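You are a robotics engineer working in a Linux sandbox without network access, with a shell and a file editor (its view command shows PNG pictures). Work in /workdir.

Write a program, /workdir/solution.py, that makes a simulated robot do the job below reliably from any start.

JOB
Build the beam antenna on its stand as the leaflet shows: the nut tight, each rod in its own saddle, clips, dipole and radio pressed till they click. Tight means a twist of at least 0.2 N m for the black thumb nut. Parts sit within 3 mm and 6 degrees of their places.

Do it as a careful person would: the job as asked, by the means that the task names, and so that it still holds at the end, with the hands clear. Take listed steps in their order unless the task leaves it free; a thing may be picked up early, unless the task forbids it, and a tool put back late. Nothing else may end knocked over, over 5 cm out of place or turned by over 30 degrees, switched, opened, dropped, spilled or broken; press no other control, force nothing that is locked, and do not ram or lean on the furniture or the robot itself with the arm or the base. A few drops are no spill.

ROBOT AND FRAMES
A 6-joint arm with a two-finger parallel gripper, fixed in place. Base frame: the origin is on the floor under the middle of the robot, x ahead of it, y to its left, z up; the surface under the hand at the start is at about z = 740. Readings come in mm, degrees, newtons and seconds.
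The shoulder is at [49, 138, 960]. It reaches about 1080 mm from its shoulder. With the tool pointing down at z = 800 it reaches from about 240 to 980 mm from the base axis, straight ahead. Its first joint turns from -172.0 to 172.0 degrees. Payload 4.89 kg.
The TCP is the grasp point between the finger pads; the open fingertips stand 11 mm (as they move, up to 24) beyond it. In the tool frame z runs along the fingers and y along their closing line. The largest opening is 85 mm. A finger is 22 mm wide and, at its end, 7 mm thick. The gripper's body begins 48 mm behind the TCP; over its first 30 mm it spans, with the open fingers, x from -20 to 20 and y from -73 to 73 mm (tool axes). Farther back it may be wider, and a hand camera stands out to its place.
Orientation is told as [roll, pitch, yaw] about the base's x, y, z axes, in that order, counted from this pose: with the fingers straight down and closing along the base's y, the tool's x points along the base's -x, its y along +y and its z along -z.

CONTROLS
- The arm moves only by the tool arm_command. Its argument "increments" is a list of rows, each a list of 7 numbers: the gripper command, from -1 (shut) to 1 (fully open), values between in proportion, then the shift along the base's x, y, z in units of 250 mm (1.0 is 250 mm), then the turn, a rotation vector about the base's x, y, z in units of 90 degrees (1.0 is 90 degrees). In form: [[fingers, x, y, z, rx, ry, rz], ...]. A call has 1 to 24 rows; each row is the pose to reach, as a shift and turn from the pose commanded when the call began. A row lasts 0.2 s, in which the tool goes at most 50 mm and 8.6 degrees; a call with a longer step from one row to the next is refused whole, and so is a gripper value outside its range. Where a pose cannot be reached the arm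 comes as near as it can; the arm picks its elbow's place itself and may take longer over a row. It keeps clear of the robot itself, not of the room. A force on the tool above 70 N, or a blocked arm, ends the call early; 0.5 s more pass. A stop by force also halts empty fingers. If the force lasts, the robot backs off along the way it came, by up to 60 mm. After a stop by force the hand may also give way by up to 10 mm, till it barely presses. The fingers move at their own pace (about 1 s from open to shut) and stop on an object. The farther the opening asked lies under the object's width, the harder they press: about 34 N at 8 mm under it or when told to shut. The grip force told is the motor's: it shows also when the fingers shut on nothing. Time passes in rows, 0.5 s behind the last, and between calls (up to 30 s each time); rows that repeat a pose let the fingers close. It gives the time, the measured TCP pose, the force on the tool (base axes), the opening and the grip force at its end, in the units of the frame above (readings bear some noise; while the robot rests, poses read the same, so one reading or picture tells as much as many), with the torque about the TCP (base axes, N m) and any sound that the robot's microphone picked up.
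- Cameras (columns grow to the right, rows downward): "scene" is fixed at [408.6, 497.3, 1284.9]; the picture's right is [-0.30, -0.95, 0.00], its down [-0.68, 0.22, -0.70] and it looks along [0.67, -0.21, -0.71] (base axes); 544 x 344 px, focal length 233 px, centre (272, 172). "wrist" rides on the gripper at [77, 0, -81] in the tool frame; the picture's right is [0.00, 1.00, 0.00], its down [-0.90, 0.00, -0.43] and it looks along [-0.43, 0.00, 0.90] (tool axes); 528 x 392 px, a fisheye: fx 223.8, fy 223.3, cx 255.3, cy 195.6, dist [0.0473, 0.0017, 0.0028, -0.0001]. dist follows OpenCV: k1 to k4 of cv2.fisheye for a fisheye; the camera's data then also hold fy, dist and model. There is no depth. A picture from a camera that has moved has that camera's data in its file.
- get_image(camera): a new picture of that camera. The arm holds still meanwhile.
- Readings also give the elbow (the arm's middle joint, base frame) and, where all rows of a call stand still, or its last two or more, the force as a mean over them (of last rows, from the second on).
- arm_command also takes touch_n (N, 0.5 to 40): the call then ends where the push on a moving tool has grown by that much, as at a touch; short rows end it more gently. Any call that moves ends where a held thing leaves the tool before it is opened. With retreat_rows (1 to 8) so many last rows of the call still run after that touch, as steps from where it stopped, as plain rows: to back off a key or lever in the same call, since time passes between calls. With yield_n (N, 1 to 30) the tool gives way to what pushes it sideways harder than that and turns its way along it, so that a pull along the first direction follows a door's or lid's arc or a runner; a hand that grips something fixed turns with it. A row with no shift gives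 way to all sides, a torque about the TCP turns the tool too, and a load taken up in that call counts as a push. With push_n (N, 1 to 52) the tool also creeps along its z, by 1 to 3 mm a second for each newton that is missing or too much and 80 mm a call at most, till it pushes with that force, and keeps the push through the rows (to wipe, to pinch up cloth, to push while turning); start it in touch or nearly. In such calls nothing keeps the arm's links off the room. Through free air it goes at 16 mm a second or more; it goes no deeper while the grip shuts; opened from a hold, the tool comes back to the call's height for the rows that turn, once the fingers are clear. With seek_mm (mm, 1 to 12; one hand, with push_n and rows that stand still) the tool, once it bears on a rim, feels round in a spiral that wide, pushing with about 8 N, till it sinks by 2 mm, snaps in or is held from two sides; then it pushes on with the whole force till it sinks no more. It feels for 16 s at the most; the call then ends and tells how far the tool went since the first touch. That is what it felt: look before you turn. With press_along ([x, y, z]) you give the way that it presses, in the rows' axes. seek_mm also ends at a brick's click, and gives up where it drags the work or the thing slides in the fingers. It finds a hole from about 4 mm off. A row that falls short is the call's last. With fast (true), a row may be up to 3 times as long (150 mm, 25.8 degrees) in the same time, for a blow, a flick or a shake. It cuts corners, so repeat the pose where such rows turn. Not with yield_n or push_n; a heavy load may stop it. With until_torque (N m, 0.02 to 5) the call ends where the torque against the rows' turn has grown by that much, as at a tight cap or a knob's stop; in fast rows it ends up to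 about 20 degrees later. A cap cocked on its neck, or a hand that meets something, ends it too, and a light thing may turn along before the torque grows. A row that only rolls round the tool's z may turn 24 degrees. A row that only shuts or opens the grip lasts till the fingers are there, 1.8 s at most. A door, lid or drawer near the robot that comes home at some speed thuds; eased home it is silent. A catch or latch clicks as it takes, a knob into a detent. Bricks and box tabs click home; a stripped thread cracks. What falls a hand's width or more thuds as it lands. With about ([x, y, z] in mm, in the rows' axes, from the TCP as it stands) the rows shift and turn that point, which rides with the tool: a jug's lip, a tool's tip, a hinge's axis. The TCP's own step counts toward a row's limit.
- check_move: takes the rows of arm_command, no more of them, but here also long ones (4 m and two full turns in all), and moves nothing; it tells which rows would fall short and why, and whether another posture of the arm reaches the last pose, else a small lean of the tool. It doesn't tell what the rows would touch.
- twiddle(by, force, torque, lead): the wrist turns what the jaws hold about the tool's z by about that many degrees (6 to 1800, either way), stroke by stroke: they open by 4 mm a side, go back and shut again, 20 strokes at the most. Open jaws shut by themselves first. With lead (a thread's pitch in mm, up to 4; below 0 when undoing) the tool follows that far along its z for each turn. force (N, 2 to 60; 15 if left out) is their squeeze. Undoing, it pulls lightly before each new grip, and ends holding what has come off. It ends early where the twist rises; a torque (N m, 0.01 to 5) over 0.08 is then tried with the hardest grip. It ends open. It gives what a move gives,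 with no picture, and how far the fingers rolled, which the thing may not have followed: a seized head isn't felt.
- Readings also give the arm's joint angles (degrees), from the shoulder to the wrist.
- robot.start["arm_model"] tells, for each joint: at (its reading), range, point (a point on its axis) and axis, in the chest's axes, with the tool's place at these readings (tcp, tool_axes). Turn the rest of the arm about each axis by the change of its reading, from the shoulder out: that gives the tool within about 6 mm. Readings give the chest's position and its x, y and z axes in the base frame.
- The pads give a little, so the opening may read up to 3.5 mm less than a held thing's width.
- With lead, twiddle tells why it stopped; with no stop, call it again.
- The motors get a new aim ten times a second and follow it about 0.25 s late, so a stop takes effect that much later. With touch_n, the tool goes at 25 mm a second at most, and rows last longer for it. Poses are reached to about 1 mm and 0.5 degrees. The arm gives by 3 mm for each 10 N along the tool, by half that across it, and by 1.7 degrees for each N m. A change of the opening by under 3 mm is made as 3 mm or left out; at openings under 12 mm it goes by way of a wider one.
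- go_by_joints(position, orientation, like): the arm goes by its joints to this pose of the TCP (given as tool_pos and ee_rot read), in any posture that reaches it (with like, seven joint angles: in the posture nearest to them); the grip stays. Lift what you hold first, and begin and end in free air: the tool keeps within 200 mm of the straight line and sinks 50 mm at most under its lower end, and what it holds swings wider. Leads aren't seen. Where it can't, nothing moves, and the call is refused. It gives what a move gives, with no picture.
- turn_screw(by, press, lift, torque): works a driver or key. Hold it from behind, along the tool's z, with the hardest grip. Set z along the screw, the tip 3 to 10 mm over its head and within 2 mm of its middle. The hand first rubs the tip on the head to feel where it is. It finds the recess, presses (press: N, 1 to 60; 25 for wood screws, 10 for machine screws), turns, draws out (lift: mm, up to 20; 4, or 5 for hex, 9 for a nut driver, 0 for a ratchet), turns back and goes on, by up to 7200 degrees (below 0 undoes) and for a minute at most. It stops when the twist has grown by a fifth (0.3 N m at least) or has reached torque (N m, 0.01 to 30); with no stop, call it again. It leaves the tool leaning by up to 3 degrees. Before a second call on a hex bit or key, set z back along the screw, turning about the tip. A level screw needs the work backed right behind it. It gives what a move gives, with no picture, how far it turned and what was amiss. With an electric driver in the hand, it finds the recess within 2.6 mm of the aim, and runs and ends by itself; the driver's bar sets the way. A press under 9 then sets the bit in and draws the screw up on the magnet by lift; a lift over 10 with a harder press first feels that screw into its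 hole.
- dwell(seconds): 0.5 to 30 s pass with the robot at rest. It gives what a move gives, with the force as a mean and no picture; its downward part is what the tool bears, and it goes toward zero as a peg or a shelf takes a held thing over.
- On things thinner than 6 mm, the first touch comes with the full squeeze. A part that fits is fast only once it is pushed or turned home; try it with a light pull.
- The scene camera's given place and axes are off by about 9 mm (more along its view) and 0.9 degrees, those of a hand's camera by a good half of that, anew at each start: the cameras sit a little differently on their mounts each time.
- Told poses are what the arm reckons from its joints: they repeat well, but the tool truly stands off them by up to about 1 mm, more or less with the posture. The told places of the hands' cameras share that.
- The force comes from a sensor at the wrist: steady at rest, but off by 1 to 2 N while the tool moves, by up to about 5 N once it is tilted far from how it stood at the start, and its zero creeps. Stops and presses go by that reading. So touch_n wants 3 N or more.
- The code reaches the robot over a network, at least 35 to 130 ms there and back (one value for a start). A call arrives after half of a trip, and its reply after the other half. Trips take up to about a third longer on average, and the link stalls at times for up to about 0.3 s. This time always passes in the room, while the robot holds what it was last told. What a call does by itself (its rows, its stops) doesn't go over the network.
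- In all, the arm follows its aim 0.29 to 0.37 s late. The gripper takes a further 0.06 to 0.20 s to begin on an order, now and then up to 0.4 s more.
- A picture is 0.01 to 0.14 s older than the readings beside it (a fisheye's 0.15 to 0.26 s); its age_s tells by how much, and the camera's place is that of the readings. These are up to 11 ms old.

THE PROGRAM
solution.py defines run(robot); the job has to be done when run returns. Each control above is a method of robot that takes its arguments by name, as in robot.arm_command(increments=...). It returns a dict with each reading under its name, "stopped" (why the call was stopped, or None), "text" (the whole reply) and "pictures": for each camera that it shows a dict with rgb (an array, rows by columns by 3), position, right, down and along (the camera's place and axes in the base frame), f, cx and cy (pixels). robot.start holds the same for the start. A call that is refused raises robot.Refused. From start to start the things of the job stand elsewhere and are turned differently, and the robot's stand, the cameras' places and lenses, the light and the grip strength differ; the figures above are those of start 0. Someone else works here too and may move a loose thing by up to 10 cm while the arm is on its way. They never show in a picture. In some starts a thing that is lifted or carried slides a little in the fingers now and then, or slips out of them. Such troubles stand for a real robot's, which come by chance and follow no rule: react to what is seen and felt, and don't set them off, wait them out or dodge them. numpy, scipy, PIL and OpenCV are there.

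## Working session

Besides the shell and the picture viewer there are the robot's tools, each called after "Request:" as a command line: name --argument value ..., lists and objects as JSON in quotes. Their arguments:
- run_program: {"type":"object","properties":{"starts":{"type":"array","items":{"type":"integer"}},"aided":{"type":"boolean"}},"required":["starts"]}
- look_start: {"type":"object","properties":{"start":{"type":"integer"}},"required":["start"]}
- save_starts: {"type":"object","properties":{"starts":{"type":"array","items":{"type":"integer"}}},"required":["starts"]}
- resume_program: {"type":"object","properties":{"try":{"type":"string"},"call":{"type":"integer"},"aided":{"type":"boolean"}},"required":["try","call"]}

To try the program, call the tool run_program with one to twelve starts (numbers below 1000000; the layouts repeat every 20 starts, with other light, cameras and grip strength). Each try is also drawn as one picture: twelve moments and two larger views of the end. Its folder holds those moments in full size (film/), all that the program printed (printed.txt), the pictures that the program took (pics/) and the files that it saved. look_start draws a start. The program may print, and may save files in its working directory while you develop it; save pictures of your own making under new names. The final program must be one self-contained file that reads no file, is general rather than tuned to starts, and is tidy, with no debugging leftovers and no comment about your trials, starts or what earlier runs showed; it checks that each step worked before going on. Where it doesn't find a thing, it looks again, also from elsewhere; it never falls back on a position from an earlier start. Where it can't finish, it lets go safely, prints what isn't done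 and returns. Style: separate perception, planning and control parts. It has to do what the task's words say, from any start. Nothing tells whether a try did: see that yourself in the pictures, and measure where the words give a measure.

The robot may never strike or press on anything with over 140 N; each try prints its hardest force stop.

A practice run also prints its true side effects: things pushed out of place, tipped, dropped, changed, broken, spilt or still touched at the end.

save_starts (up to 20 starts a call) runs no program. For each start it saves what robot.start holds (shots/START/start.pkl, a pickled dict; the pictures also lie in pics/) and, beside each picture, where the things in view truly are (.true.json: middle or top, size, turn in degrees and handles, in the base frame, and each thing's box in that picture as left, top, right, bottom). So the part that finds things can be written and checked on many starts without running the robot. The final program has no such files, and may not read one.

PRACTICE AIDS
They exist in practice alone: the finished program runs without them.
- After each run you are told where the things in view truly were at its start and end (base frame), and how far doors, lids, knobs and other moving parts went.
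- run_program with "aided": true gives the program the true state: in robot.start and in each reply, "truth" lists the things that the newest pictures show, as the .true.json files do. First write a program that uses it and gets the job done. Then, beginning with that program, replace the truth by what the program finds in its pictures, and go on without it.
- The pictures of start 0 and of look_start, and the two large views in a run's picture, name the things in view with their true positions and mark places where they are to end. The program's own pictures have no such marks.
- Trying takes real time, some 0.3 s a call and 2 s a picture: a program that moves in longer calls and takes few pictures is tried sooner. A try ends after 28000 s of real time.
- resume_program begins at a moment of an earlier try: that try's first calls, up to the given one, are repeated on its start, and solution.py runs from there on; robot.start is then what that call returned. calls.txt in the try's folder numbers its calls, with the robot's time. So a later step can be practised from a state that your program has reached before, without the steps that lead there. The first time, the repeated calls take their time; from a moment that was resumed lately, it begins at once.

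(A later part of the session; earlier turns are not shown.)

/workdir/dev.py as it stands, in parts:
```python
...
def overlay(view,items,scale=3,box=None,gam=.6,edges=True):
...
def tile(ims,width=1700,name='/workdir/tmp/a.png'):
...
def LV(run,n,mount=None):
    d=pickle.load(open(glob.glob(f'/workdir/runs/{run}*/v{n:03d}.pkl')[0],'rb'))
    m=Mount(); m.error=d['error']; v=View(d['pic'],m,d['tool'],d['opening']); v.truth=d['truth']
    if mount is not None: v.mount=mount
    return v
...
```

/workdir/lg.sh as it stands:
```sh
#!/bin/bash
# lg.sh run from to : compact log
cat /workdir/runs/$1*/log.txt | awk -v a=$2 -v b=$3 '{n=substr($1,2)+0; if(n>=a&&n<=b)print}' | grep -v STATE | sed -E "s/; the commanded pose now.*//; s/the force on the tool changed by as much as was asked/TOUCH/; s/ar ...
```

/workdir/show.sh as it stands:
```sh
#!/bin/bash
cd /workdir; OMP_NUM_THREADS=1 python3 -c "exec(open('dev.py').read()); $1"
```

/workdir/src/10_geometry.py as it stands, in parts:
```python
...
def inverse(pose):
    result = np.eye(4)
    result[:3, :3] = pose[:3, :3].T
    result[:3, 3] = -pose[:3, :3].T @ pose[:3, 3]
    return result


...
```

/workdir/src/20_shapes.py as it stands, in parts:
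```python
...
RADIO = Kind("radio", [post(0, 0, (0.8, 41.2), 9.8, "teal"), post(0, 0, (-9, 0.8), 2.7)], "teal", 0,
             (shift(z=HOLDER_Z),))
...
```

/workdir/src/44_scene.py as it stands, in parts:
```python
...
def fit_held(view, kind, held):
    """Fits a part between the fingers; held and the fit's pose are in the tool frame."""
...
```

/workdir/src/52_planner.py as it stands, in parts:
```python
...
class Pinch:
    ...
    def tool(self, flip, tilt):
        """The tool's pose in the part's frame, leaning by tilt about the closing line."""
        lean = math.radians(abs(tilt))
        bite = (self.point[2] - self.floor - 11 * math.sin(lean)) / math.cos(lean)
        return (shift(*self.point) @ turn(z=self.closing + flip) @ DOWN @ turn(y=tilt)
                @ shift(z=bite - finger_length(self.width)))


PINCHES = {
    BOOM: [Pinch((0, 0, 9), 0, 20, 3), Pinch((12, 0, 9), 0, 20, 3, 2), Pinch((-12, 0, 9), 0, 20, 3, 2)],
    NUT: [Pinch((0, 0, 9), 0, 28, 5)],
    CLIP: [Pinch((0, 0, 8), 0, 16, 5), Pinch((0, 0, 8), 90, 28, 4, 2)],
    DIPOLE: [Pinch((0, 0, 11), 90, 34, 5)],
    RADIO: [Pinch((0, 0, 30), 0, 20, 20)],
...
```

```bash
cd /workdir && cat src/52_planner.py src/60_arm.py src/70_job.py
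```

```text
# ----------------------------------------------------------------------------
# Planning: grips, paths and parking places.
# ----------------------------------------------------------------------------

@dataclass(frozen=True)
class Pinch:
    """A way to take a part: where, across which direction, and how low the fingertips may go."""
    point: tuple
    closing: float           # 0 closes along the part's y, 90 along its x
    width: float
    floor: float
    cost: float = 0.0

    def tool(self, flip, tilt):
        """The tool's pose in the part's frame, leaning by tilt about the closing line."""
        lean = math.radians(abs(tilt))
        bite = (self.point[2] - self.floor - 11 * math.sin(lean)) / math.cos(lean)
        return (shift(*self.point) @ turn(z=self.closing + flip) @ DOWN @ turn(y=tilt)
                @ shift(z=bite - finger_length(self.width)))


PINCHES = {
    BOOM: [Pinch((0, 0, 9), 0, 20, 3), Pinch((12, 0, 9), 0, 20, 3, 2), Pinch((-12, 0, 9), 0, 20, 3, 2)],
    NUT: [Pinch((0, 0, 9), 0, 28, 5)],
    CLIP: [Pinch((0, 0, 8), 0, 16, 5), Pinch((0, 0, 8), 90, 28, 4, 2)],
    DIPOLE: [Pinch((0, 0, 11), 90, 34, 5)],
    RADIO: [Pinch((0, 0, 30), 0, 20, 20)],
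    **{rod: [Pinch((0, y, 0), 90, 12, -4) for y in (23.5, -23.5)] for rod in RODS.values()},
}


@dataclass
class Transfer:
    """How a part goes from where it lies to a goal."""
    pinch: Pinch
    grip: np.ndarray         # the tool in the part's frame
    source: np.ndarray       # the part's poses, each one of its lookalikes
    goal: np.ndarray
    opening: float = 0.0


@lru_cache(maxsize=None)
def surface_points(solids):
    return np.vstack([solid.skin(3.0) for solid in solids])


class Clutter:
    """All that stands in the way, as points."""

    def __init__(self, things):
        self.points = np.vstack([apply(pose, surface_points(tuple(solids))) for solids, pose in things])

    def room(self, solids, poses, enough=12.0):
        """The least gap that solids leave to the clutter at these poses, up to `enough`."""
        middles = np.array([solid.pose[:3, 3] for solid in solids])
        spans = np.array([np.abs(solid.pose[:3, :3]) @ solid.half for solid in solids]) + enough
        least = enough
        for pose in poses:
            local = apply(inverse(pose), self.points)
            local = local[((local > (middles - spans).min(0)) & (local < (middles + spans).max(0))).all(1)]
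            for solid in solids if len(local) else ():
                least = min(least, solid.gap(local).min())
            if least < 0:
                break
        return least


def lowest(solids, pose):
    return min(solid.pose[2, 3] - np.abs(solid.pose[2, :3]) @ solid.half for solid in placed(solids, pose))


def backed(tool, length):
    return tool @ shift(z=-length)


class Planner:
    """Chooses grips and ways that the arm can manage without touching anything."""

    LOOK_BACK = 50.0         # the hand looks at a part from so far behind its grip
    LET_GO = 7.0             # it opens by so much to let go

    def __init__(self, reach):
        self.reach = reach

    def _hand_room(self, clutter, tool, width, opening):
        """The least gap round the hand as it comes in along its axis and shuts."""
        if not (self.reach.allows(tool) and self.reach.allows(backed(tool, self.LOOK_BACK))):
            return -1.0
        if lowest(hand_solids(width), tool) < BENCH_Z + 1.5:
            return -1.0
        way = [backed(tool, length) for length in (0, 12, 25, self.LOOK_BACK)]
        room = clutter.room(hand_solids(opening), way)
        return min(room, clutter.room(hand_solids(width), [tool])) if room > 0 else room

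    def _awkwardness(self, tool):
        """Favours a wrist near its middle, which keeps the camera on the robot's side."""
        return (self.reach.posture(tool)[1] / 90) ** 2

    def picks(self, kind, pose, clutter, tilts=(0,), least=2.0):
        """(cost, transfer without a goal) for each way to take a part that lies at a pose."""
        ways = []
        sources, flips = ([pose], (0, 180)) if kind.period else (lookalikes(kind, pose), (0,))
        for source, pinch, flip, tilt in itertools.product(sources, PINCHES[kind], flips, tilts):
            grip = pinch.tool(flip, tilt)
            tool = source @ grip
            way_out = [backed(tool, length) @ inverse(grip) for length in (25, 40, 55, 70, 85)]
            for spare in (16.0, 9.0):
                room = self._hand_room(clutter, tool, pinch.width, pinch.width + spare)
                if room >= least and clutter.room(kind.solids, way_out) >= least + 2:
                    cost = pinch.cost + abs(tilt) / 4 + self._awkwardness(tool) + 6 / room + 8 / spare
                    ways.append((cost, Transfer(pinch, grip, source, None, pinch.width + spare)))
                    break
        return sorted(ways, key=lambda way: way[0])

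    def transfer(self, part, goals, clutter, tilts=(0,)):
        """The best way to bring a part to one of the goals, or None."""
        best, best_cost = None, math.inf
        for cost, way in self.picks(part.kind, part.pose, clutter, tilts):
            for goal in goals if cost < best_cost else ():
                tool = goal @ way.grip
                room = self._hand_room(clutter, tool, way.pinch.width, way.pinch.width + self.LET_GO)
                total = cost + self._awkwardness(tool) + 6 / max(room, 1e-3)
                if room >= 0.5 and total < best_cost:
                    best, best_cost = Transfer(way.pinch, way.grip, way.source, goal, way.opening), total
        return best

    def shut_in(self, scene):
        """The loose parts that couldn't be taken in their turn, with the earlier ones mounted."""
        found = []
        for turn_number, part in enumerate(scene.parts):
            if not part.mounted and part is not scene.boom:
                earlier = scene.parts[:turn_number]
                things = scene.things([part, *earlier]) + [(p.kind.solids, scene.goal(p)) for p in earlier]
                if not self.picks(part.kind, part.pose, Clutter(things), least=3.0):
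                    found.append(part)
        return found

    def parking(self, scene, part):
        """The nearest place on the bare bench where a part stays easy to take, or None."""
        xy, room = scene.free_bench()
        clutter = Clutter(scene.things([part]) + [(p.kind.solids, scene.goal(p)) for p in scene.parts])
        crowd = cKDTree(clutter.points[:, :2])
        rest = part.kind.rests[-1]
        outline = apply(rest, surface_points(tuple(part.kind.solids)))[::7]
        spots = xy[::4, ::4][room[::4, ::4] > 35]
        for spot in sorted(spots, key=lambda spot: np.linalg.norm(spot - part.pose[:2, 3])):
            for yaw in yaw_of(part.pose) + np.array([0, 45, -45, 90]):
                pose = upright(*spot, BENCH_Z, yaw)
                points = apply(pose, outline)[:, :2]
                cells = np.clip(np.rint((points - xy[0, 0]) / scene.MAP_CELL).astype(int), 0, len(xy) - 1)
                if (room[cells[:, 1], cells[:, 0]].min() > 20 and crowd.query(points)[0].min() > 32
                        and self.picks(part.kind, pose @ rest, clutter, least=8.0)):
                    return pose @ rest
        return None

    def route(self, start, end, solids, clutter):
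        """Corners of a way up, across and down on which the solids, riding on the tool, keep clear."""
        for height in np.arange(max(start[2, 3], end[2, 3]), BENCH_Z + 330, 12.0):
            over_start, over_end = (raised(pose, height - pose[2, 3]) for pose in (start, end))
            across = self.reach.line(over_start, over_end, 14.0, 6.0)
            if lowest(solids, over_start) > BENCH_Z + 12 and clutter.room(solids, across) >= 12:
                break
        return over_start, over_end, end


# ----------------------------------------------------------------------------
# Control: moving the arm.
# ----------------------------------------------------------------------------

class Setback(Exception):
    """A step didn't go as planned; it may be tried again."""


def tool_pose(reply):
    pose = shift(*reply["tool_pos"])
    pose[:3, :3] = Rotation.from_euler("xyz", reply["ee_rot"], degrees=True).as_matrix()
    return pose @ DOWN


class Arm:
    """The robot's controls in terms of poses."""

    ROWS = 20

    def __init__(self, robot, mount):
        self.robot, self.mount = robot, mount
        self.reach = Reach(robot.start)
        self.asked_opening = FULL_OPENING
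        self._note(robot.start)

    def _note(self, reply, aim=None):
        """Keeps the readings, and track of the pose that the motors were last given."""
        self.reply, self.pose, self.opening = reply, tool_pose(reply), reply["width"]
        if aim is None or reply["stopped"] or not near(aim, self.pose, 1.5, 1.0):
            self.aim = self.pose
        else:
            self.aim = aim @ twist(0.3 * untwist(inverse(aim) @ self.pose))
        return reply

    def _row(self, pose, opening):
        rotation = untwist(pose @ inverse(self.aim))[3:]
        fingers = float(np.clip(2 * opening / FULL_OPENING - 1, -1, 1))
        return [fingers, *((pose - self.aim)[:3, 3] / 250).tolist(), *(rotation / 90).tolist()]

    def follow(self, poses, openings=None, **options):
        """Runs through poses, a row each; tells whether nothing stopped the arm."""
        steps = list(zip(poses, openings or [self.asked_opening] * len(poses)))
        for first in range(0, len(steps), self.ROWS):
            batch = steps[first:first + self.ROWS]
            reply = self.robot.arm_command(increments=[self._row(*step) for step in batch], **options)
            self.asked_opening = batch[-1][1]
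            if self._note(reply, None if "push_n" in options else batch[-1][0])["stopped"]:
                return False
        return True

    def travel(self, *corners, pace=36.0):
        """Goes through free air by straight legs."""
        poses = []
        for start, end in zip((self.aim, *corners), corners):
            poses += self.reach.line(start, end, pace, 7.0)
        if not self.follow(poses + poses[-1:] * 2) or not near(self.pose, corners[-1], 3.0, 2.0):
            raise Setback("the arm didn't get where it was sent")

    def feel(self, target, force=5.0, pace=4.0):
        """Goes slowly towards a pose; tells whether it touched something on the way."""
        return not self.follow(self.reach.line(self.aim, target, pace, 3.0), touch_n=force)

    def set_opening(self, opening):
        self.follow([self.aim], [opening])

    def press(self, force, rows=6, **options):
        """Pushes straight down; tells whether something clicked."""
        self.follow([self.aim] * rows, push_n=force, press_along=[0.0, 0.0, -1.0], **options)
        return "click" in self.reply["text"]

    def twiddle(self, **options):
        self._note(self.robot.twiddle(**options))
        self.asked_opening = self.opening
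        return self.reply

    def look(self):
        picture = self.robot.get_image(camera="wrist")["pictures"]["wrist"]
        return View(picture, self.mount, self.pose, self.opening)


# ----------------------------------------------------------------------------
# Control: the job.
# ----------------------------------------------------------------------------

OVERVIEW_Z = BENCH_Z + 310
OVERVIEWS = ((570, 0), (570, 400), (780, 330), (780, 0), (440, 220), (640, -220), (600, 580), (860, 170))
CALIBRATION = ((-90, 210, 80), (-90, 120, 0), (0, 120, 0), (90, 120, 0), (90, 210, 80), (0, 230, -110))
TILTS = (0, 15, -15, 30, -30, 45, -45, 60, -60)

# How far above its seat a part first meets the stud, pegs or hole; the force that brings it home.
FITS = {BOOM: (24.0, 8.0), NUT: (8.0, 4.0), CLIP: (6.0, 30.0), DIPOLE: (7.0, 30.0), RADIO: (9.0, 30.0),
        **{rod: (11.0, 4.0) for rod in RODS.values()}}
NUT_PITCH = 1.0
NUT_STROKE = 76.0            # longer strokes would sweep the fingers into the saddles
NUT_TORQUE = 0.35


class Builder:
    """Finds the parts and puts them together."""

    def __init__(self, robot):
        self.arm = Arm(robot, Mount())
        self.scene = Scene()
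        self.planner = Planner(self.arm.reach)
        self.part = None     # the part in the hand,
        self.held = None     # its pose in the tool frame,
        self.width = None    # and its width between the fingers

    def go(self, target):
        """Takes the hand, with what it holds, to a pose by a clear way."""
        solids = hand_solids(self.arm.opening)
        if self.part:
            solids += placed(self.part.kind.solids, self.held)
        clutter = Clutter(self.scene.things([self.part]))
        self.arm.travel(*self.planner.route(self.arm.aim, target, solids, clutter))

    def overview(self, x, y):
        arm = self.arm
        arm.travel(raised(arm.aim, OVERVIEW_Z - arm.aim[2, 3]), hand_at(x, y, OVERVIEW_Z), pace=45)
        self.scene.overviews.append(arm.look())
        return self.scene.overviews[-1]

    def survey(self):
        """Looks over the bench till the stand and all loose parts are found."""
        scene = self.scene
        scene.forget_loose_parts()
        views = []
        for count, spot in enumerate(OVERVIEWS, 1):
            views.append(self.overview(*spot))
            if count >= 4 and (scene.stand is not None or self.calibrate()):
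                scene.search(views)
                views = []
                if not scene.missing():
                    return

    def calibrate(self):
        """Looks at the stand from several sides and heights, to learn its place and the camera's."""
        sightings = [(view, find_stand(view, view.tool[:2, 3], 380)) for view in self.scene.overviews]
        sightings = [(view, pose) for view, pose in sightings if pose is not None]
        if not sightings:
            return False
        views = [view for view, _ in sightings]
        stand = fit_mount(views, [pose for _, pose in sightings]).pose
        for yaw, height, aside in CALIBRATION:
            self.arm.travel(hand_at(*stand[:2, 3], BENCH_Z + height, yaw) @ shift(-35, aside), pace=45)
            view = self.arm.look()
            pose = find_stand(view, stand[:2, 3], 80)
            if pose is not None:
                poses = [stand] * len(views) + [pose]
                views.append(view)
                stand = fit_mount(views, poses).pose
        if len(views) >= 5:
            self.scene.stand = toward_pin(views, stand)
        log('calib',len(sightings),len(views),self.arm.mount.error,P(stand))
        return self.scene.stand is not None

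    def pick(self, part, way):
        arm, scene = self.arm, self.scene
        part.pose = way.source
        arm.set_opening(way.opening)
        self.go(backed(part.pose @ way.grip, Planner.LOOK_BACK))
        if not scene.refit(arm.look(), part):
            raise Setback("it has gone")
        log('refit',part.kind.name,P(part.pose),'was',P(way.source))
        tool = part.pose @ way.grip
        arm.travel(backed(tool, 28), pace=15)
        if arm.feel(tool):
            raise Setback("touch")
        arm.set_opening(way.pinch.width - 10)
        if abs(arm.opening - way.pinch.width + 1.0) > 3.0:
            raise Setback("grip")
        miss = (inverse(tool) @ arm.pose)[:3, 3] * (1, 0, 1)
        self.part, self.held, self.width = part, inverse(way.grip @ shift(*miss)), way.pinch.width
        arm.feel(backed(arm.aim, 16), 12)

    def let_go(self, pose):
        arm = self.arm
        self.part.pose, self.part = pose, None
        arm.set_opening(self.width + Planner.LET_GO)
        arm.travel(backed(arm.aim, 12), backed(arm.aim, Planner.LOOK_BACK), pace=15)

    def park(self, part):
        spot = self.planner.parking(self.scene, part)
        way = self.planner.transfer(part, lookalikes(part.kind, spot), Clutter(self.scene.things([part])), TILTS)
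        log('PARK',part.kind.name,P(part.pose),P(spot))
        self.pick(part, way)
        tool = way.goal @ inverse(self.held)
        self.go(raised(tool, 12))
        self.arm.feel(raised(tool, -2), 3, pace=2)
        self.let_go(way.goal)

    def line_up(self, part, goal, height):
        arm, scene = self.arm, self.scene
        self.go(raised(goal, height) @ inverse(self.held))
        view = arm.look()
        fit = fit_held(view, part.kind, self.held)
        log('held',untwist(inverse(self.held)@fit.pose),fit.share,fit.count)
        self.held = fit.pose
        screens = placed(part.kind.solids, view.tool @ self.held)
        if part is scene.boom:
            fit = refine_pose([view], STAND.solids, scene.stand, (1, 1, 0.3, 0, 0, 0.3), screens)
            log('stand',untwist(inverse(scene.stand)@fit.pose),fit.share,fit.count)
            return fit.pose @ inverse(scene.stand) @ goal
        fit = refine_pose([view], BOOM.solids, scene.boom.pose, (1, 1, 0.3, 0, 0, 0.5),
                          screens + scene.screens([part, scene.boom], goal[:3, 3], 250))
        log('boom',untwist(inverse(scene.boom.pose)@fit.pose),fit.share,fit.count)
        return fit.pose @ inverse(scene.boom.pose) @ goal

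    def gap(self, goal):
        """How far the held part stands above a pose."""
        gap=(self.arm.pose @ self.held)[2, 3] - goal[2, 3]
        log('gap',round(gap,2),'off',(self.arm.pose @ self.held-goal)[:2,3])
        return gap

    def mount(self, part):
        arm, scene = self.arm, self.scene
        log('MOUNT',part.kind.name); save_state(self)
        goals = lookalikes(part.kind, scene.goal(part))
        if part.kind is NUT:
            goals = [scene.goal(part) @ turn(z=yaw + NUT_STROKE / 2) for yaw in (0, 180)]
        clutter = Clutter(scene.things([part]))
        way = self.planner.transfer(part, goals, clutter) or self.planner.transfer(part, goals, clutter, TILTS[:5])
        self.pick(part, way)
        lead, force = FITS[part.kind]
        goal = self.line_up(part, way.goal, lead + 12)
        tool = goal @ inverse(self.held)
        arm.travel(raised(tool, lead + 3), pace=5)
        save_state(self)
        arm.feel(raised(tool, -2), 4, pace=2)
        self.gap(goal)
        arm.press(min(force, 8), rows=4)
        if self.gap(goal) > lead - 2:
            arm.press(min(force, 8), seek_mm=3)
            self.gap(goal)
        if force > 8:
            for push in (14, 22, 30, 38):
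                click = arm.press(push, rows=8)
                self.gap(goal)
                if click:
                    break
        if part.kind is NUT:
            self.screw_down(goal)
        else:
            arm.press(1.5, rows=5)
        self.let_go(goal)
        part.mounted = True
        view = arm.look()
        fit = refine_pose([view], part.kind.solids, goal, freedom_of(part.kind, (2, 2, 1, 0, 1, 3)), scene.screens([part], goal[:3, 3]))
        log('placed',untwist(inverse(goal)@fit.pose),fit.share,fit.count)
        if part.kind in (BOOM, NUT):
            fit = refine_pose([view], BOOM.solids, scene.boom.pose, (1, 1, 0.1, 0, 0, 2), scene.screens([scene.boom], goal[:3, 3]))
            scene.boom.pose = fit.pose
            log('boom now',P(fit.pose))

    def screw_down(self, goal):
        """Runs the nut down in short strokes with a light grip, then tightens it."""
        arm = self.arm
        height = self.gap(goal)
        start = raised(arm.pose, -height)
        lead = NUT_PITCH * NUT_STROKE / 360
        for _ in range(40):
            turning = [raised(start, max(height - lead * k / 4, 0)) @ turn(z=NUT_STROKE * k / 4) for k in range(5)]
            if not arm.follow(turning[1:], until_torque=0.08):
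                break
            height -= lead
            back = [raised(pose, turning[-1][2, 3] - pose[2, 3]) for pose in reversed(turning)]
            arm.follow(back + back[-1:] * 2, [self.width + 6] * 6 + [self.width - 4])
        save_state(self)
        arm.set_opening(self.width + 6)
        arm.travel(start)
        arm.twiddle(by=NUT_STROKE, lead=NUT_PITCH, torque=NUT_TORQUE)

    def build(self):
        self.survey()
        for p in self.scene.parts: log(p.kind.name,None if p.pose is None else P(p.pose))
        for part in self.planner.shut_in(self.scene):
            self.park(part)
        for part in self.scene.parts:
            self.mount(part)
        self.overview(*self.scene.stand[:2, 3])


def run(robot):
    Builder(robot).build()
```

```bash
cd /workdir && ls runs | tail -8; ls runs/012_start0 | head -30; ./lg.sh 012_start16 0 999 240 | tail -45
```

```text
008_start0
009_start13
010_start13
011_start13
012_start0
012_start16
012_start4
012_start9
calls.txt
film
film.png
log.txt
pics
printed.txt
solution.py
state_130.txt
state_136.txt
state_147.txt
state_153.txt
state_163.txt
state_169.txt
state_179.txt
state_185.txt
state_195.txt
state_201.txt
state_211.txt
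state_217.txt
state_227.txt
state_237.txt
state_247.txt
state_257.txt
state_268.txt
state_278.txt
state_288.txt
state_298.txt
state_309.txt
state_319.txt
state_330.txt
[20 v10] blue rod [686.85 91.12 759.97 107.78 0. ]
[20 v10] purple rod [697.85 56.83 759.84 107.69 0. ]
[20 v10] clip [653.63 298.02 740.17 125.55 0. ]
[20 v10] clip [577.67 425.52 740.16 127.35 0. ]
[20 v10] clip [625.91 355.21 740.21 119.11 0. ]
[20 v10] clip [659.8 497.72 740.09 52.27 0. ]
[20 v10] clip [599.02 543.22 740.01 66. 0. ]
[20 v10] dipole [889.73 -7.12 739.87 44.87 0. ]
[20 v10] radio [862.25 129.81 757.25 0. 0. ]
[20 v10] PARK clip [653.63 298.02 740.17 125.55 0. ] [611.54 266.4 740. 80.55 0. ]
[21 v10] 1 [754.7 280.4 970.2 0. 0.22] F [-0.5 0.2 -1.2] T [-0.03 -0.07 0.02] w 32.0 t 52.4
[22 v10] 16 [653.7 297.9 819.4 -54.5 0.2] F [0.2 -0.5 -0.9] T [0.06 0.01 0. ] w 32.0 t 56.2
[23 v11] look [653.47 297.94 819.52 -54.48 0.16]
[23 v11] refit clip [654.06 297.35 740.14 126.5 0. ] was [653.63 298.02 740.17 125.55 0. ]
[24 v11] 4 [653.2 297. 797.4 -53.6 0.3] F [0.4 -0.6 -0.1] T [0.11 0.08 0.05] w 32.0 t 57.8
[25 v11] 8 {touch_n: 5.0} [653.6 297.3 769. -53.6 0.22] F [0.5 -0.6 0.3] T [0.07 0.07 0.04] w 32.0 t 60.1
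[26 v11] 1 [653.6 297.3 769.2 -53.6 0.22] F [0.1 -0.9 0.5] T [0.11 0.02 0.03] w 16.0 t 61.5
[27 v11] 5 {touch_n: 12} [653.7 297.3 785.3 -53.6 0.22] F [-0.3 -0.8 -0.8] T [0.12 -0.06 0.01] w 16.0 t 63.2
[28 v11] 20 [614.1 267.2 785. 73.7 0.22] F [0.1 -0.1 -0.2] T [0.01 0.01 0.03] w 16.0 t 67.9
[29 v11] 4 [611.9 266.5 781. 80.5 0.22] F [0.1 -0.8 -0.2] T [0.1 0.01 0.04] w 16.0 t 69.4
[30 v11] 7 {touch_n: 3} [611.7 266.3 769.2 80.5 0.22] F [0. -0.4 -0.2] T [0.06 -0.01 0.02] w 16.0 t 71.6 stopped in row 7: TOUCH
[31 v11] 1 [611.7 266.3 769.2 80.5 0.22] F [-0.1 0. -0.5] T [0. -0.02 0.02] w 23.2 t 72.8
[32 v11] 6 [611.2 266.1 819.1 80.5 0.22] F [0.8 -0.3 -0.4] T [0.04 0.11 0.01] w 23.2 t 74.7
[32 v11] PARK clip [625.91 355.21 740.21 119.11 0. ] [579.54 314.4 740. -150.89 0. ]
[33 v11] 1 [611.2 266.1 819.1 80.5 0.22] F [0.8 -0.3 -0.3] T [0.05 0.12 0.01] w 32.5 t 76.8
[34 v11] 20 [624. 347. 819.6 -47.4 0.3] F [-0.1 -0.2 -0.5] T [0.02 -0.03 0.04] w 32.5 t 81.5
[35 v11] 5 [626.1 354.9 819.3 -60.5 0.32] F [0.3 -0.7 -1.2] T [0.09 0.05 0.02] w 32.5 t 83.2
[36 v12] look [626.12 354.96 819.51 -60.47 0.32]
[36 v12] refit clip [626.62 354.82 740.19 119.64 0. ] was [625.91 355.21 740.21 119.11 0. ]
[37 v12] 4 [626.4 354.1 797.1 -60.5 0.32] F [0.3 -0.3 -0.4] T [0.06 0.01 0.03] w 32.0 t 84.8
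[38 v12] 7 {touch_n: 5.0} [626.9 354.9 769.3 -60.5 0.1] F [0.5 -0.4 -0.4] T [0.06 0.07 0.04] w 32.0 t 87.0
[39 v12] 1 [627. 354.8 769.4 -60.5 0.2] F [0.7 -0.4 -0.4] T [0.07 0.09 0.03] w 16.0 t 88.7
[40 v12] 4 {touch_n: 12} [627.1 354.7 785.3 -60.5 0.22] F [1. -0.4 -1. ] T [0.06 0.14 0.02] w 16.0 t 90.1
[41 v12] 17 [579.6 314.7 781.6 29.2 0.4] F [-0.5 -0.4 -0.4] T [0.05 -0.08 0.03] w 16.0 t 94.3
[42 v12] 8 {touch_n: 3} [579.2 314.7 769.7 29.2 0.14] F [0. -0.5 0.4] T [0.07 0.02 0.04] w 16.0 t 96.7 stopped in row 8: TOUCH
[43 v12] 1 [579.2 314.7 769.7 29.2 0.14] F [0. -0.5 0.4] T [0.06 0.03 0.05] w 23.2 t 97.7
[44 v12] 6 [579.7 314.6 819. 29.2 0.14] F [0. -0.4 -1.1] T [0.04 0. 0.03] w 23.2 t 99.6
[44 v12] PARK clip [659.8 497.72 740.09 52.27 0. ] [563.54 490.4 740. 52.27 0. ]
[45 v12] 1 [579.7 314.3 820. 29.2 0.14] F [-0.3 0.5 -1. ] T [-0.07 -0.02 0.03] w 32.0 t 101.8
[46 v12] 10 [660.1 497.6 818.9 52.4 0.2] F [0.6 -0.7 -0.3] T [0.08 0.07 -0.02] w 32.0 t 104.5
[47 v13] look [660.23 497.82 818.78 52.39 0.21]
[47 v13] refit clip [659.52 497.74 740.05 51.98 0. ] was [659.8 497.72 740.09 52.27 0. ]
[48 v13] 4 [658.8 497.6 797.4 52. 0.28] F [0.1 -0.5 -0.5] T [0.08 0.02 0.01] w 32.0 t 106.1
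[49 v13] 8 {touch_n: 5.0} [659.9 497.7 769.1 52. 0.28] F [0.3 -0.6 -0.4] T [0.07 0.04 0.06] w 32.0 t 108.4
[50 v13] 1 [659.9 497.7 769.1 52. 0.28] F [0.6 -0.8 -0.4] T [0.1 0.08 0.05] w 6.5 t 109.7
```

```bash
cd /workdir && grep -n "MOUNT\|PARK" runs/012_start9/log.txt; ./lg.sh 012_start9 0 999 240 | tail -30; ./lg.sh 012_start0 0 999 240 | tail -32
```

```text
36:[20 v10 24s] PARK nut [779.59 348.9  740.13   0.     0.  ] [838.37 236.12 740.     0.     0.  ]
49:[31 v11 25s] PARK yellow rod [696.2  286.69 759.97 101.39   0.  ] [694.37  76.12 746.   101.39   0.  ]
62:[42 v12 27s] PARK clip [696.79 367.89 740.11  72.9    0.  ] [630.37 332.12 740.    27.9    0.  ]
75:[53 v13 28s] PARK clip [708.88 551.8  740.02  83.06   0.  ] [646.37 604.12 740.    83.06   0.  ]
88:[64 v14 28s] MOUNT boom
114:[80 v17 30s] MOUNT nut
177:[131 v20 32s] MOUNT red rod
203:[148 v23 34s] MOUNT yellow rod
228:[164 v26 35s] MOUNT green rod
253:[180 v29 35s] MOUNT blue rod
278:[196 v32 36s] MOUNT purple rod
303:[212 v35 37s] MOUNT clip
336:[232 v38 38s] MOUNT clip
369:[252 v41 39s] MOUNT clip
402:[272 v44 40s] MOUNT clip
435:[292 v47 40s] MOUNT clip
468:[312 v50 41s] MOUNT dipole
502:[333 v53 42s] MOUNT radio
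[324 v52] gap -1.68 off [0.21 0.17]
[325 v52] 4 {push_n: 8} [768.5 535.8 836.2 1.4 1.4] F [-0.2 0.1 6.7] T [-0.08 0.09 0.03] w 34.0 t 619.8
[325 v52] gap -2.68 off [0.41 0.47]
[326 v52] 8 {push_n: 14} [768.9 535.7 835.4 1.4 1.6] F [0.2 1.8 13.2] T [-0.1 0.1 0.03] w 34.0 t 622.1
[326 v52] gap -3.47 off [0.91 0.37]
[327 v52] 8 {push_n: 22} [769. 536.1 833. 1.29 1.82] F [-0.9 1.1 20.6] T [-0.26 0.04 -0.03] w 34.7 t 624.5 heard: snap
[327 v52] gap -5.87 off [1.1 0.68]
[328 v52] 8 {push_n: 30} [768.8 536.1 829.1 1.28 1.9 ] F [-1. 1. 29.7] T [-0.55 0.22 -0.07] w 34.7 t 626.8
[328 v52] gap -9.77 off [0.91 0.54]
[329 v52] 8 {push_n: 38} [768.8 536.2 828.8 1.27 2.15] F [-0.2 -0.1 37.9] T [-0.76 0.29 -0.07] w 34.7 t 629.1
[329 v52] gap -10.07 off [1. 0.54]
[330 v52] 5 {push_n: 1.5} [768.8 535.6 830.3 1.49 1.55] F [0.9 0.9 2.8] T [-0.29 0.01 0.07] w 34.7 t 630.8
[331 v52] 1 [768.6 535.7 828.7 1.49 1.55] F [1. 0.3 0.2] T [-0.04 0.12 0. ] w 40.7 t 632.1
[332 v52] 6 [767.1 535.6 878.1 1.49 1.55] F [0.3 0.3 -0.9] T [-0.05 0.04 -0.01] w 41.2 t 634.0
[333 v53] look [767.1 535.92 878.52 1.48 1.59]
[333 v53] placed [-0.44 -0.26 1.46 0. 0.36 -0.08] 0.87 287
[333 v53] MOUNT radio
[334 v53] 1 [767.1 535.7 878.1 1.49 1.55] F [0.1 0.2 -0.8] T [-0.03 0.02 -0.01] w 36.1 t 636.1
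[335 v53] 18 [920.3 91.2 851.8 0.2 0.54] F [0.4 0.2 -0.3] T [-0.04 0.09 0.01] w 36.1 t 640.4
[336 v54] look [920.14 91.47 851.95 0.2 0.54]
[336 v54] refit radio [919.07 90.95 757.22 0. 0. ] was [920.51 90.91 757.25 0. 0. ]
[337 v54] 4 [918.7 90.8 829. 0.2 0.54] F [0.1 0.1 -0.3] T [-0.02 0.04 0.01] w 36.1 t 642.1
[338 v54] 7 {touch_n: 5.0} [918.9 90.7 800.6 -0.1 0.1] F [0. 0.5 -0.2] T [-0.08 0.02 0.02] w 36.1 t 644.2
[339 v54] 1 [918.9 90.7 801. -0.1 0.14] F [-0.3 0.4 0.1] T [-0.05 -0.02 0.02] w 19.6 t 645.5
[340 v54] 5 {touch_n: 12} [919. 90.6 816.8 -0.1 0.1] F [0.4 -0.1 -0.8] T [0. 0.07 -0.02] w 19.6 t 647.2
[341 v54] 20 [770.6 534.9 896.9 29.8 0.22] F [0.2 0.1 -0.4] T [-0.03 0.04 0.01] w 19.6 t 652.1
[342 v55] look [770.58 534.95 896.94 29.77 0.29]
[342 v55] held [6.04 0.16 1.54 -0.1 -12.6 0. ] 0.78 42
[342 v55] boom [-0.26 0.05 -0.16 0. -0. 0.89] 0.97 98
[343 v55] 5 [769.9 534.7 893.1 30.41 4.1 ] F [0. -0.4 -0.9] T [0.05 0.04 -0.01] w 19.6 t 653.6 out of reach, approached as far as the arm can: row 2 (row 2: joint 3 at its end (1 is at the shoulder); short by 4.0 mm and 4.0 degrees)
[343 v52] look [922.77 113.61 851.06 0.17 0.33]
[343 v52] refit radio [922.4 114.5 757.19 0. 0. ] was [922.93 114.17 757.22 0. 0. ]
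[344 v52] 4 [922. 115.2 829.2 0.2 0.3] F [0.1 -0.1 0.8] T [0.02 0.01 0.02] w 36.4 t 669.0
[345 v52] 8 {touch_n: 5.0} [922.4 114.2 801.4 -0.3 0.3] F [0.8 0.5 0.8] T [-0.05 0.12 0.01] w 36.4 t 671.3
[346 v52] 1 [922.4 114.2 801.5 -0.3 0.3] F [0.9 0.6 1.2] T [-0.05 0.11 0. ] w 20.0 t 672.6
[347 v52] 4 {touch_n: 12} [922.1 114.3 817.6 -0.3 0.3] F [0.3 -0.1 -0.4] T [0.03 0.05 -0.01] w 20.0 t 674.0
[348 v52] 19 [669.9 484.1 897.1 29.7 0. ] F [0.2 0.5 -0.4] T [-0.04 0.02 0.01] w 20.0 t 678.6
[349 v53] look [669.88 483.84 897.14 29.73 0.05]
[349 v53] held [5.76 -0.25 3.16 -0.05 -13.48 0. ] 0.75 42
[349 v53] boom [0.28 -0. -0.14 0. -0. 0.08] 1.0 101
[350 v53] 5 [673.8 486.1 885.3 29.75 13.4 ] F [0. 1.2 1.1] T [-0.15 -0.06 0.04] w 20.0 t 680.7
[351 v53] 8 {touch_n: 4} [673.7 486. 884.9 29.75 13.4 ] F [0.3 1.1 1.4] T [-0.14 -0.02 0.02] w 20.0 t 682.0 stopped in row 3: TOUCH
[351 v53] gap 11.69 off [-0.11 -0.07]
[352 v53] 4 {push_n: 8} [673.8 486. 884.9 29.75 13.5 ] F [-0.6 0.3 7. ] T [-0.15 0.11 0.02] w 20.0 t 683.4
[352 v53] gap 11.7 off [-0.07 -0.1 ]
[353 v53] 6 {push_n: 8, seek_mm: 3} [668. 486.2 877.1 30.28 13.41] F [0.6 0.9 2.5] T [-0.09 -0.01 0.03] w 20.0 t 694.8 the tool went since the first touch: [-5.9, 0.2, -7.6] stopped in row 6: it sank and bears again, or is held from two sid
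[353 v53] gap 3.89 off [-5.89 0.28]
[354 v53] 8 {push_n: 14} [668.1 486.3 877.1 30.28 13.51] F [-1.7 -0.5 14.3] T [-0.16 0.16 0.01] w 20.0 t 697.0
[354 v53] gap 3.9 off [-5.86 0.35]
[355 v53] 8 {push_n: 22} [668.5 486.9 877.1 30.36 13.41] F [-1.4 -0.3 21.6] T [-0.17 0.21 0.01] w 20.0 t 699.3
[355 v53] gap 3.89 off [-5.43 1.04]
[356 v53] 8 {push_n: 30} [671.3 488.5 873.1 30.27 12.81] F [4.6 2.8 27.8] T [-0.05 0.17 -0.02] w 20.0 t 701.5
[356 v53] gap -0.15 off [-2.26 2.87]
[357 v53] 8 {push_n: 38} [667.5 486. 857.5 30.15 13.6 ] F [-11.1 -5.5 36.5] T [-0.37 0.19 -0.07] w 19.5 t 703.8
[357 v53] gap -15.69 off [-6.42 -0.16]
[358 v53] 5 {push_n: 1.5} [667.6 486.3 857.9 30.24 13.52] F [-2.9 0.8 1.9] T [-0.02 0.03 -0.01] w 19.5 t 705.5
[359 v53] 1 [667.9 486.3 857.9 30.24 13.52] F [0.6 0.3 0.9] T [-0.03 0.04 0. ] w 26.8 t 706.5
[360 v53] 6 [678.2 491.9 907.1 30.24 13.52] F [0.1 0.3 0.6] T [-0.03 -0.03 -0.01] w 26.8 t 708.4
[361 v54] look [678.2 491.62 906.9 30.3 13.56]
[361 v54] placed [-0.18 0.18 -0.02 -0. -0.03 0. ] 0.00 21
[362 v54] 11 [670.6 390.2 1050.1 -0.1 0.22] F [-0.1 0.9 0.1] T [-0.12 -0.02 -0.01] w 26.8 t 711.5
[363 v55] look [670.72 390.27 1049.86 -0.09 0.18]
```

```bash
cd /workdir && cat > tmp/s.py <<'E'
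exec(open('dev.py').read())
ims=[]
for run,n in (('012_start0',53),('012_start9',55)):
    v=LV(run,n)
    held=inverse(PINCHES[RADIO][0].tool(0,0))
    ims.append(overlay(v,[(RADIO.solids,v.tool@held)],5,(200,170,310,300)))
    f=fit_held(v,RADIO,held)
    ims.append(overlay(v,[(RADIO.solids,v.tool@f.pose)],5,(200,170,310,300)))
    ims.append(overlay(v,[],5,(200,170,310,300)))
tile(ims)
E
OMP_NUM_THREADS=1 python3 tmp/s.py; cat runs/012_start16/printed.txt | tail -20; cat runs/012_start16/calls.txt | tail -3
```

```text
Traceback (most recent call last):
  File "solution.py", line 1393, in run
    Builder(robot).build()
    ~~~~~~~~~~~~~~~~~~~~^^
  File "solution.py", line 1386, in build
    self.park(part)
    ~~~~~~~~~^^^^^^
  File "solution.py", line 1295, in park
    self.pick(part, way)
    ~~~~~~~~~^^^^^^^^^^^
  File "solution.py", line 1280, in pick
    raise Setback("grip")
<run_path>.Setback: grip
48 106.1 s arm_command
49 108.4 s arm_command
50 109.7 s arm_command
```

View /workdir/tmp/a.png

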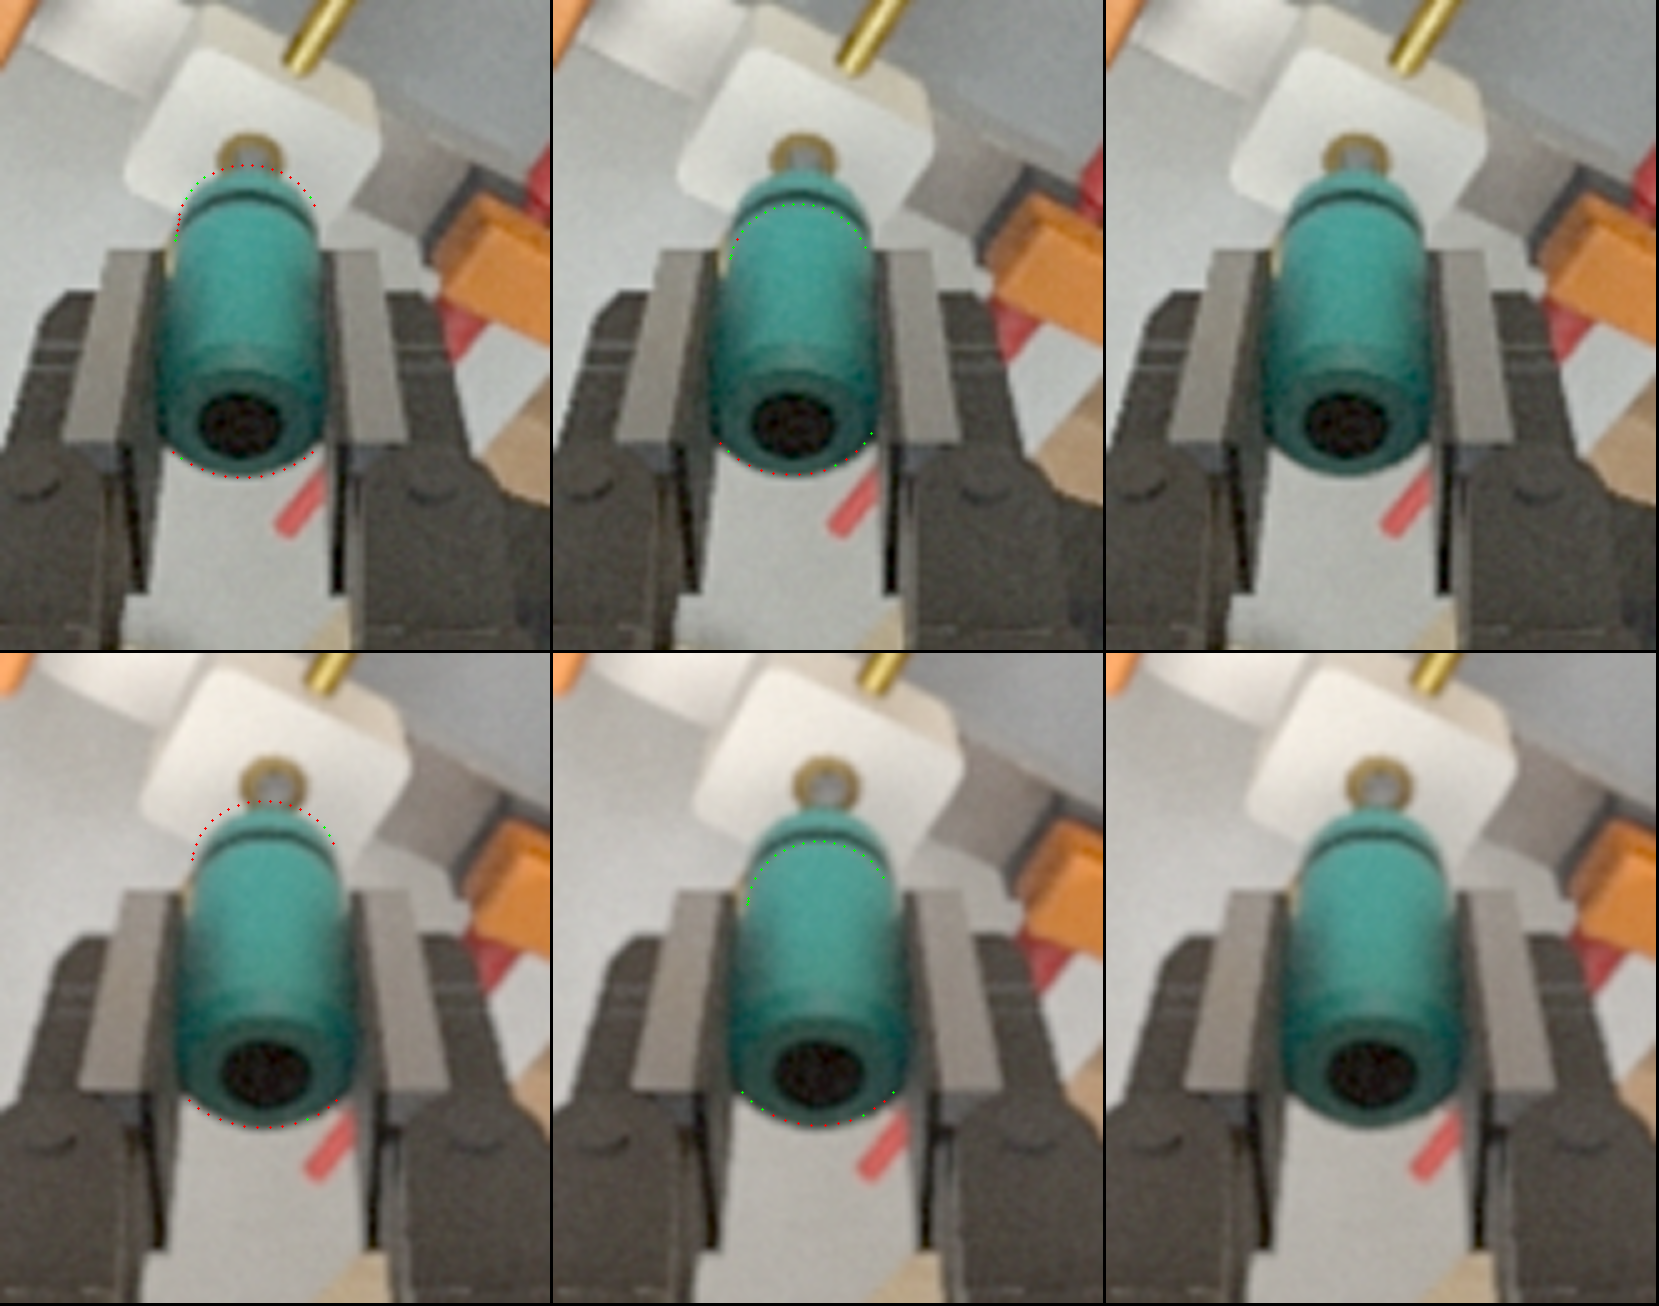

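```bash
cd /workdir && ls runs/012_start16/film runs/012_start16/pics | head -60; cat runs/012_start16/printed.txt | head; ./show.sh "
v=LV('012_start16',13)
for t in v.truth: print(t)
"; ls runs/003_start0 runs/004_start0
```

```text
runs/012_start16/film:
00_0s.png
01_5s.png
02_17s.png
03_25s.png
04_52s.png
05_58s.png
06_69s.png
07_75s.png
08_87s.png
09_94s.png
10_106s.png
11_110s.png

runs/012_start16/pics:
000_scene.json
000_scene.png
000_wrist.json
000_wrist.png
002_wrist.json
002_wrist.png
005_wrist.json
005_wrist.png
007_wrist.json
007_wrist.png
010_wrist.json
010_wrist.png
012_wrist.json
012_wrist.png
015_wrist.json
015_wrist.png
017_wrist.json
017_wrist.png
020_wrist.json
020_wrist.png
022_wrist.json
022_wrist.png
025_wrist.json
025_wrist.png
029_wrist.json
029_wrist.png
047_wrist.json
047_wrist.png
061_wrist.json
061_wrist.png
Traceback (most recent call last):
  File "solution.py", line 1393, in run
    Builder(robot).build()
    ~~~~~~~~~~~~~~~~~~~~^^
  File "solution.py", line 1386, in build
    self.park(part)
{'name': 'antenna boom', 'centre': [871.0, 401.0, 755.0], 'size': [336.0, 20.0, 29.0], 'yaw': -77.0, 'tilt': 0, 'foot_top_z': [740.0, 769.0]}
{'name': 'red antenna rod', 'centre': [709.0, 22.0, 759.0], 'size': [12.0, 12.0, 168.0], 'yaw': -72.0, 'tilt': 90, 'foot_top_z': [752.0, 766.0]}
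{'name': 'yellow antenna rod', 'centre': [676.0, 125.0, 759.0], 'size': [12.0, 12.0, 146.0], 'yaw': -72.0, 'tilt': 90, 'foot_top_z': [752.0, 766.0]}
{'name': 'green antenna rod', 'centre': [720.0, -12.0, 759.0], 'size': [12.0, 12.0, 138.0], 'yaw': -72.0, 'tilt': 90, 'foot_top_z': [752.0, 766.0]}
{'name': 'blue antenna rod', 'centre': [687.0, 91.0, 759.0], 'size': [12.0, 12.0, 130.0], 'yaw': -72.0, 'tilt': 90, 'foot_top_z': [752.0, 766.0]}
{'name': 'purple antenna rod', 'centre': [698.0, 57.0, 759.0], 'size': [12.0, 12.0, 122.0], 'yaw': -72.0, 'tilt': 90, 'foot_top_z': [752.0, 766.0]}
{'name': 'black thumb nut', 'centre': [773.0, 295.0, 747.0], 'size': [28.0, 28.0, 14.0], 'yaw': -57.0, 'tilt': 0, 'foot_top_z': [740.0, 754.0]}
{'name': 'orange rod clip', 'centre': [660.0, 498.0, 747.0], 'size': [28.0, 16.0, 13.0], 'yaw': -128.0, 'tilt': 0, 'foot_top_z': [740.0, 753.0]}
{'name': 'orange rod clip', 'centre': [599.0, 543.0, 747.0], 'size': [28.0, 16.0, 13.0], 'yaw': -115.0, 'tilt': 0, 'foot_top_z': [740.0, 753.0]}
{'name': 'orange rod clip', 'centre': [612.0, 267.0, 747.0], 'size': [28.0, 16.0, 13.0], 'yaw': 80.0, 'tilt': 0, 'foot_top_z': [740.0, 753.0]}
{'name': 'orange rod clip', 'centre': [579.0, 315.0, 747.0], 'size': [28.0, 16.0, 13.0], 'yaw': 29.0, 'tilt': 0, 'foot_top_z': [740.0, 753.0]}
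{'name': 'orange rod clip', 'centre': [578.0, 425.0, 747.0], 'size': [28.0, 16.0, 13.0], 'yaw': -52.0, 'tilt': 0, 'foot_top_z': [740.0, 753.0]}
{'name': 'white dipole block', 'centre': [890.0, -8.0, 750.0], 'size': [34.0, 156.0, 20.0], 'yaw': 45.0, 'tilt': 0, 'foot_top_z': [740.0, 760.0]}
{'name': 'teal link radio', 'centre': [862.0, 129.0, 773.0], 'size': [20.0, 20.0, 51.0], 'yaw': -108.0, 'tilt': 0, 'foot_top_z': [748.0, 799.0]}
{'name': 'leaflet', 'centre': [1069.0, 366.0, 873.0], 'size': [420.0, 193.0, 265.0], 'yaw': -86.0, 'tilt': 0, 'foot_top_z': [740.0, 1005.0]}
{'name': 'plug stand', 'centre': [862.0, 129.0, 748.0], 'size': [44.0, 36.0, 17.0], 'yaw': -108.0, 'tilt': 0, 'foot_top_z': [740.0, 757.0]}
runs/003_start0:
boomA_-40.pkl
boomA_-40.png
boomA_0.pkl
boomA_0.png
boomB_-40.pkl
boomB_-40.png
boomB_0.pkl
boomB_0.png
boomC_0.pkl
boomC_0.png
boomC_40.pkl
boomC_40.png
calls.txt
clip_0.pkl
clip_0.png
clip_70.pkl
clip_70.png
dip_0.pkl
dip_0.png
dip_70.pkl
dip_70.png
film
film.png
leaf0.pkl
leaf0.png
leaf1.pkl
leaf1.png
leaf2.pkl
leaf2.png
leaf3.pkl
leaf3.png
leaf4.pkl
leaf4.png
leaf5.pkl
leaf5.png
leaf6.pkl
leaf6.png
leaf7.pkl
leaf7.png
nut_0.pkl
nut_0.png
pics
printed.txt
radio_0.pkl
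radio_0.png
radio_40.pkl
radio_40.png
rods_-50.pkl
rods_-50.png
rods_0.pkl
rods_0.png
rods_40.pkl
rods_40.png
solution.py
stand_-70.pkl
stand_-70.png
stand_0.pkl
stand_0.png
stand_70.pkl
stand_70.png

runs/004_start0:
b_0.pkl
b_0.png
b_1.pkl
b_1.png
b_2.pkl
b_2.png
b_3.pkl
b_3.png
b_4.pkl
b_4.png
b_5.pkl
b_5.png
b_s1.pkl
b_s1.png
b_s2.pkl
b_s2.png
b_s3.pkl
b_s3.png
calls.txt
clip_held.pkl
clip_held.png
clip_pre.pkl
clip_pre.png
clip_sc.pkl
clip_sc.png
dip_held.pkl
dip_held.png
dip_pre.pkl
dip_pre.png
dip_sc.pkl
dip_sc.png
film
film.png
fing-0.3.pkl
fing-0.3.png
fing-0.6.pkl
fing-0.6.png
fing-1.pkl
fing-1.png
fing0.2.pkl
fing0.2.png
fing1.pkl
fing1.png
nut_held.pkl
nut_held.png
nut_pre.pkl
nut_pre.png
nut_sc.pkl
nut_sc.png
pics
printed.txt
r_a.pkl
r_a.png
r_b.pkl
r_b.png
radio_held.pkl
radio_held.png
radio_pre.pkl
radio_pre.png
radio_sc.pkl
radio_sc.png
s_a.pkl
s_a.png
s_b.pkl
s_b.png
s_c.pkl
s_c.png
s_d.pkl
s_d.png
s_e.pkl
s_e.png
s_f.pkl
s_f.png
s_g.pkl
s_g.png
s_h.pkl
s_h.png
solution.py
```

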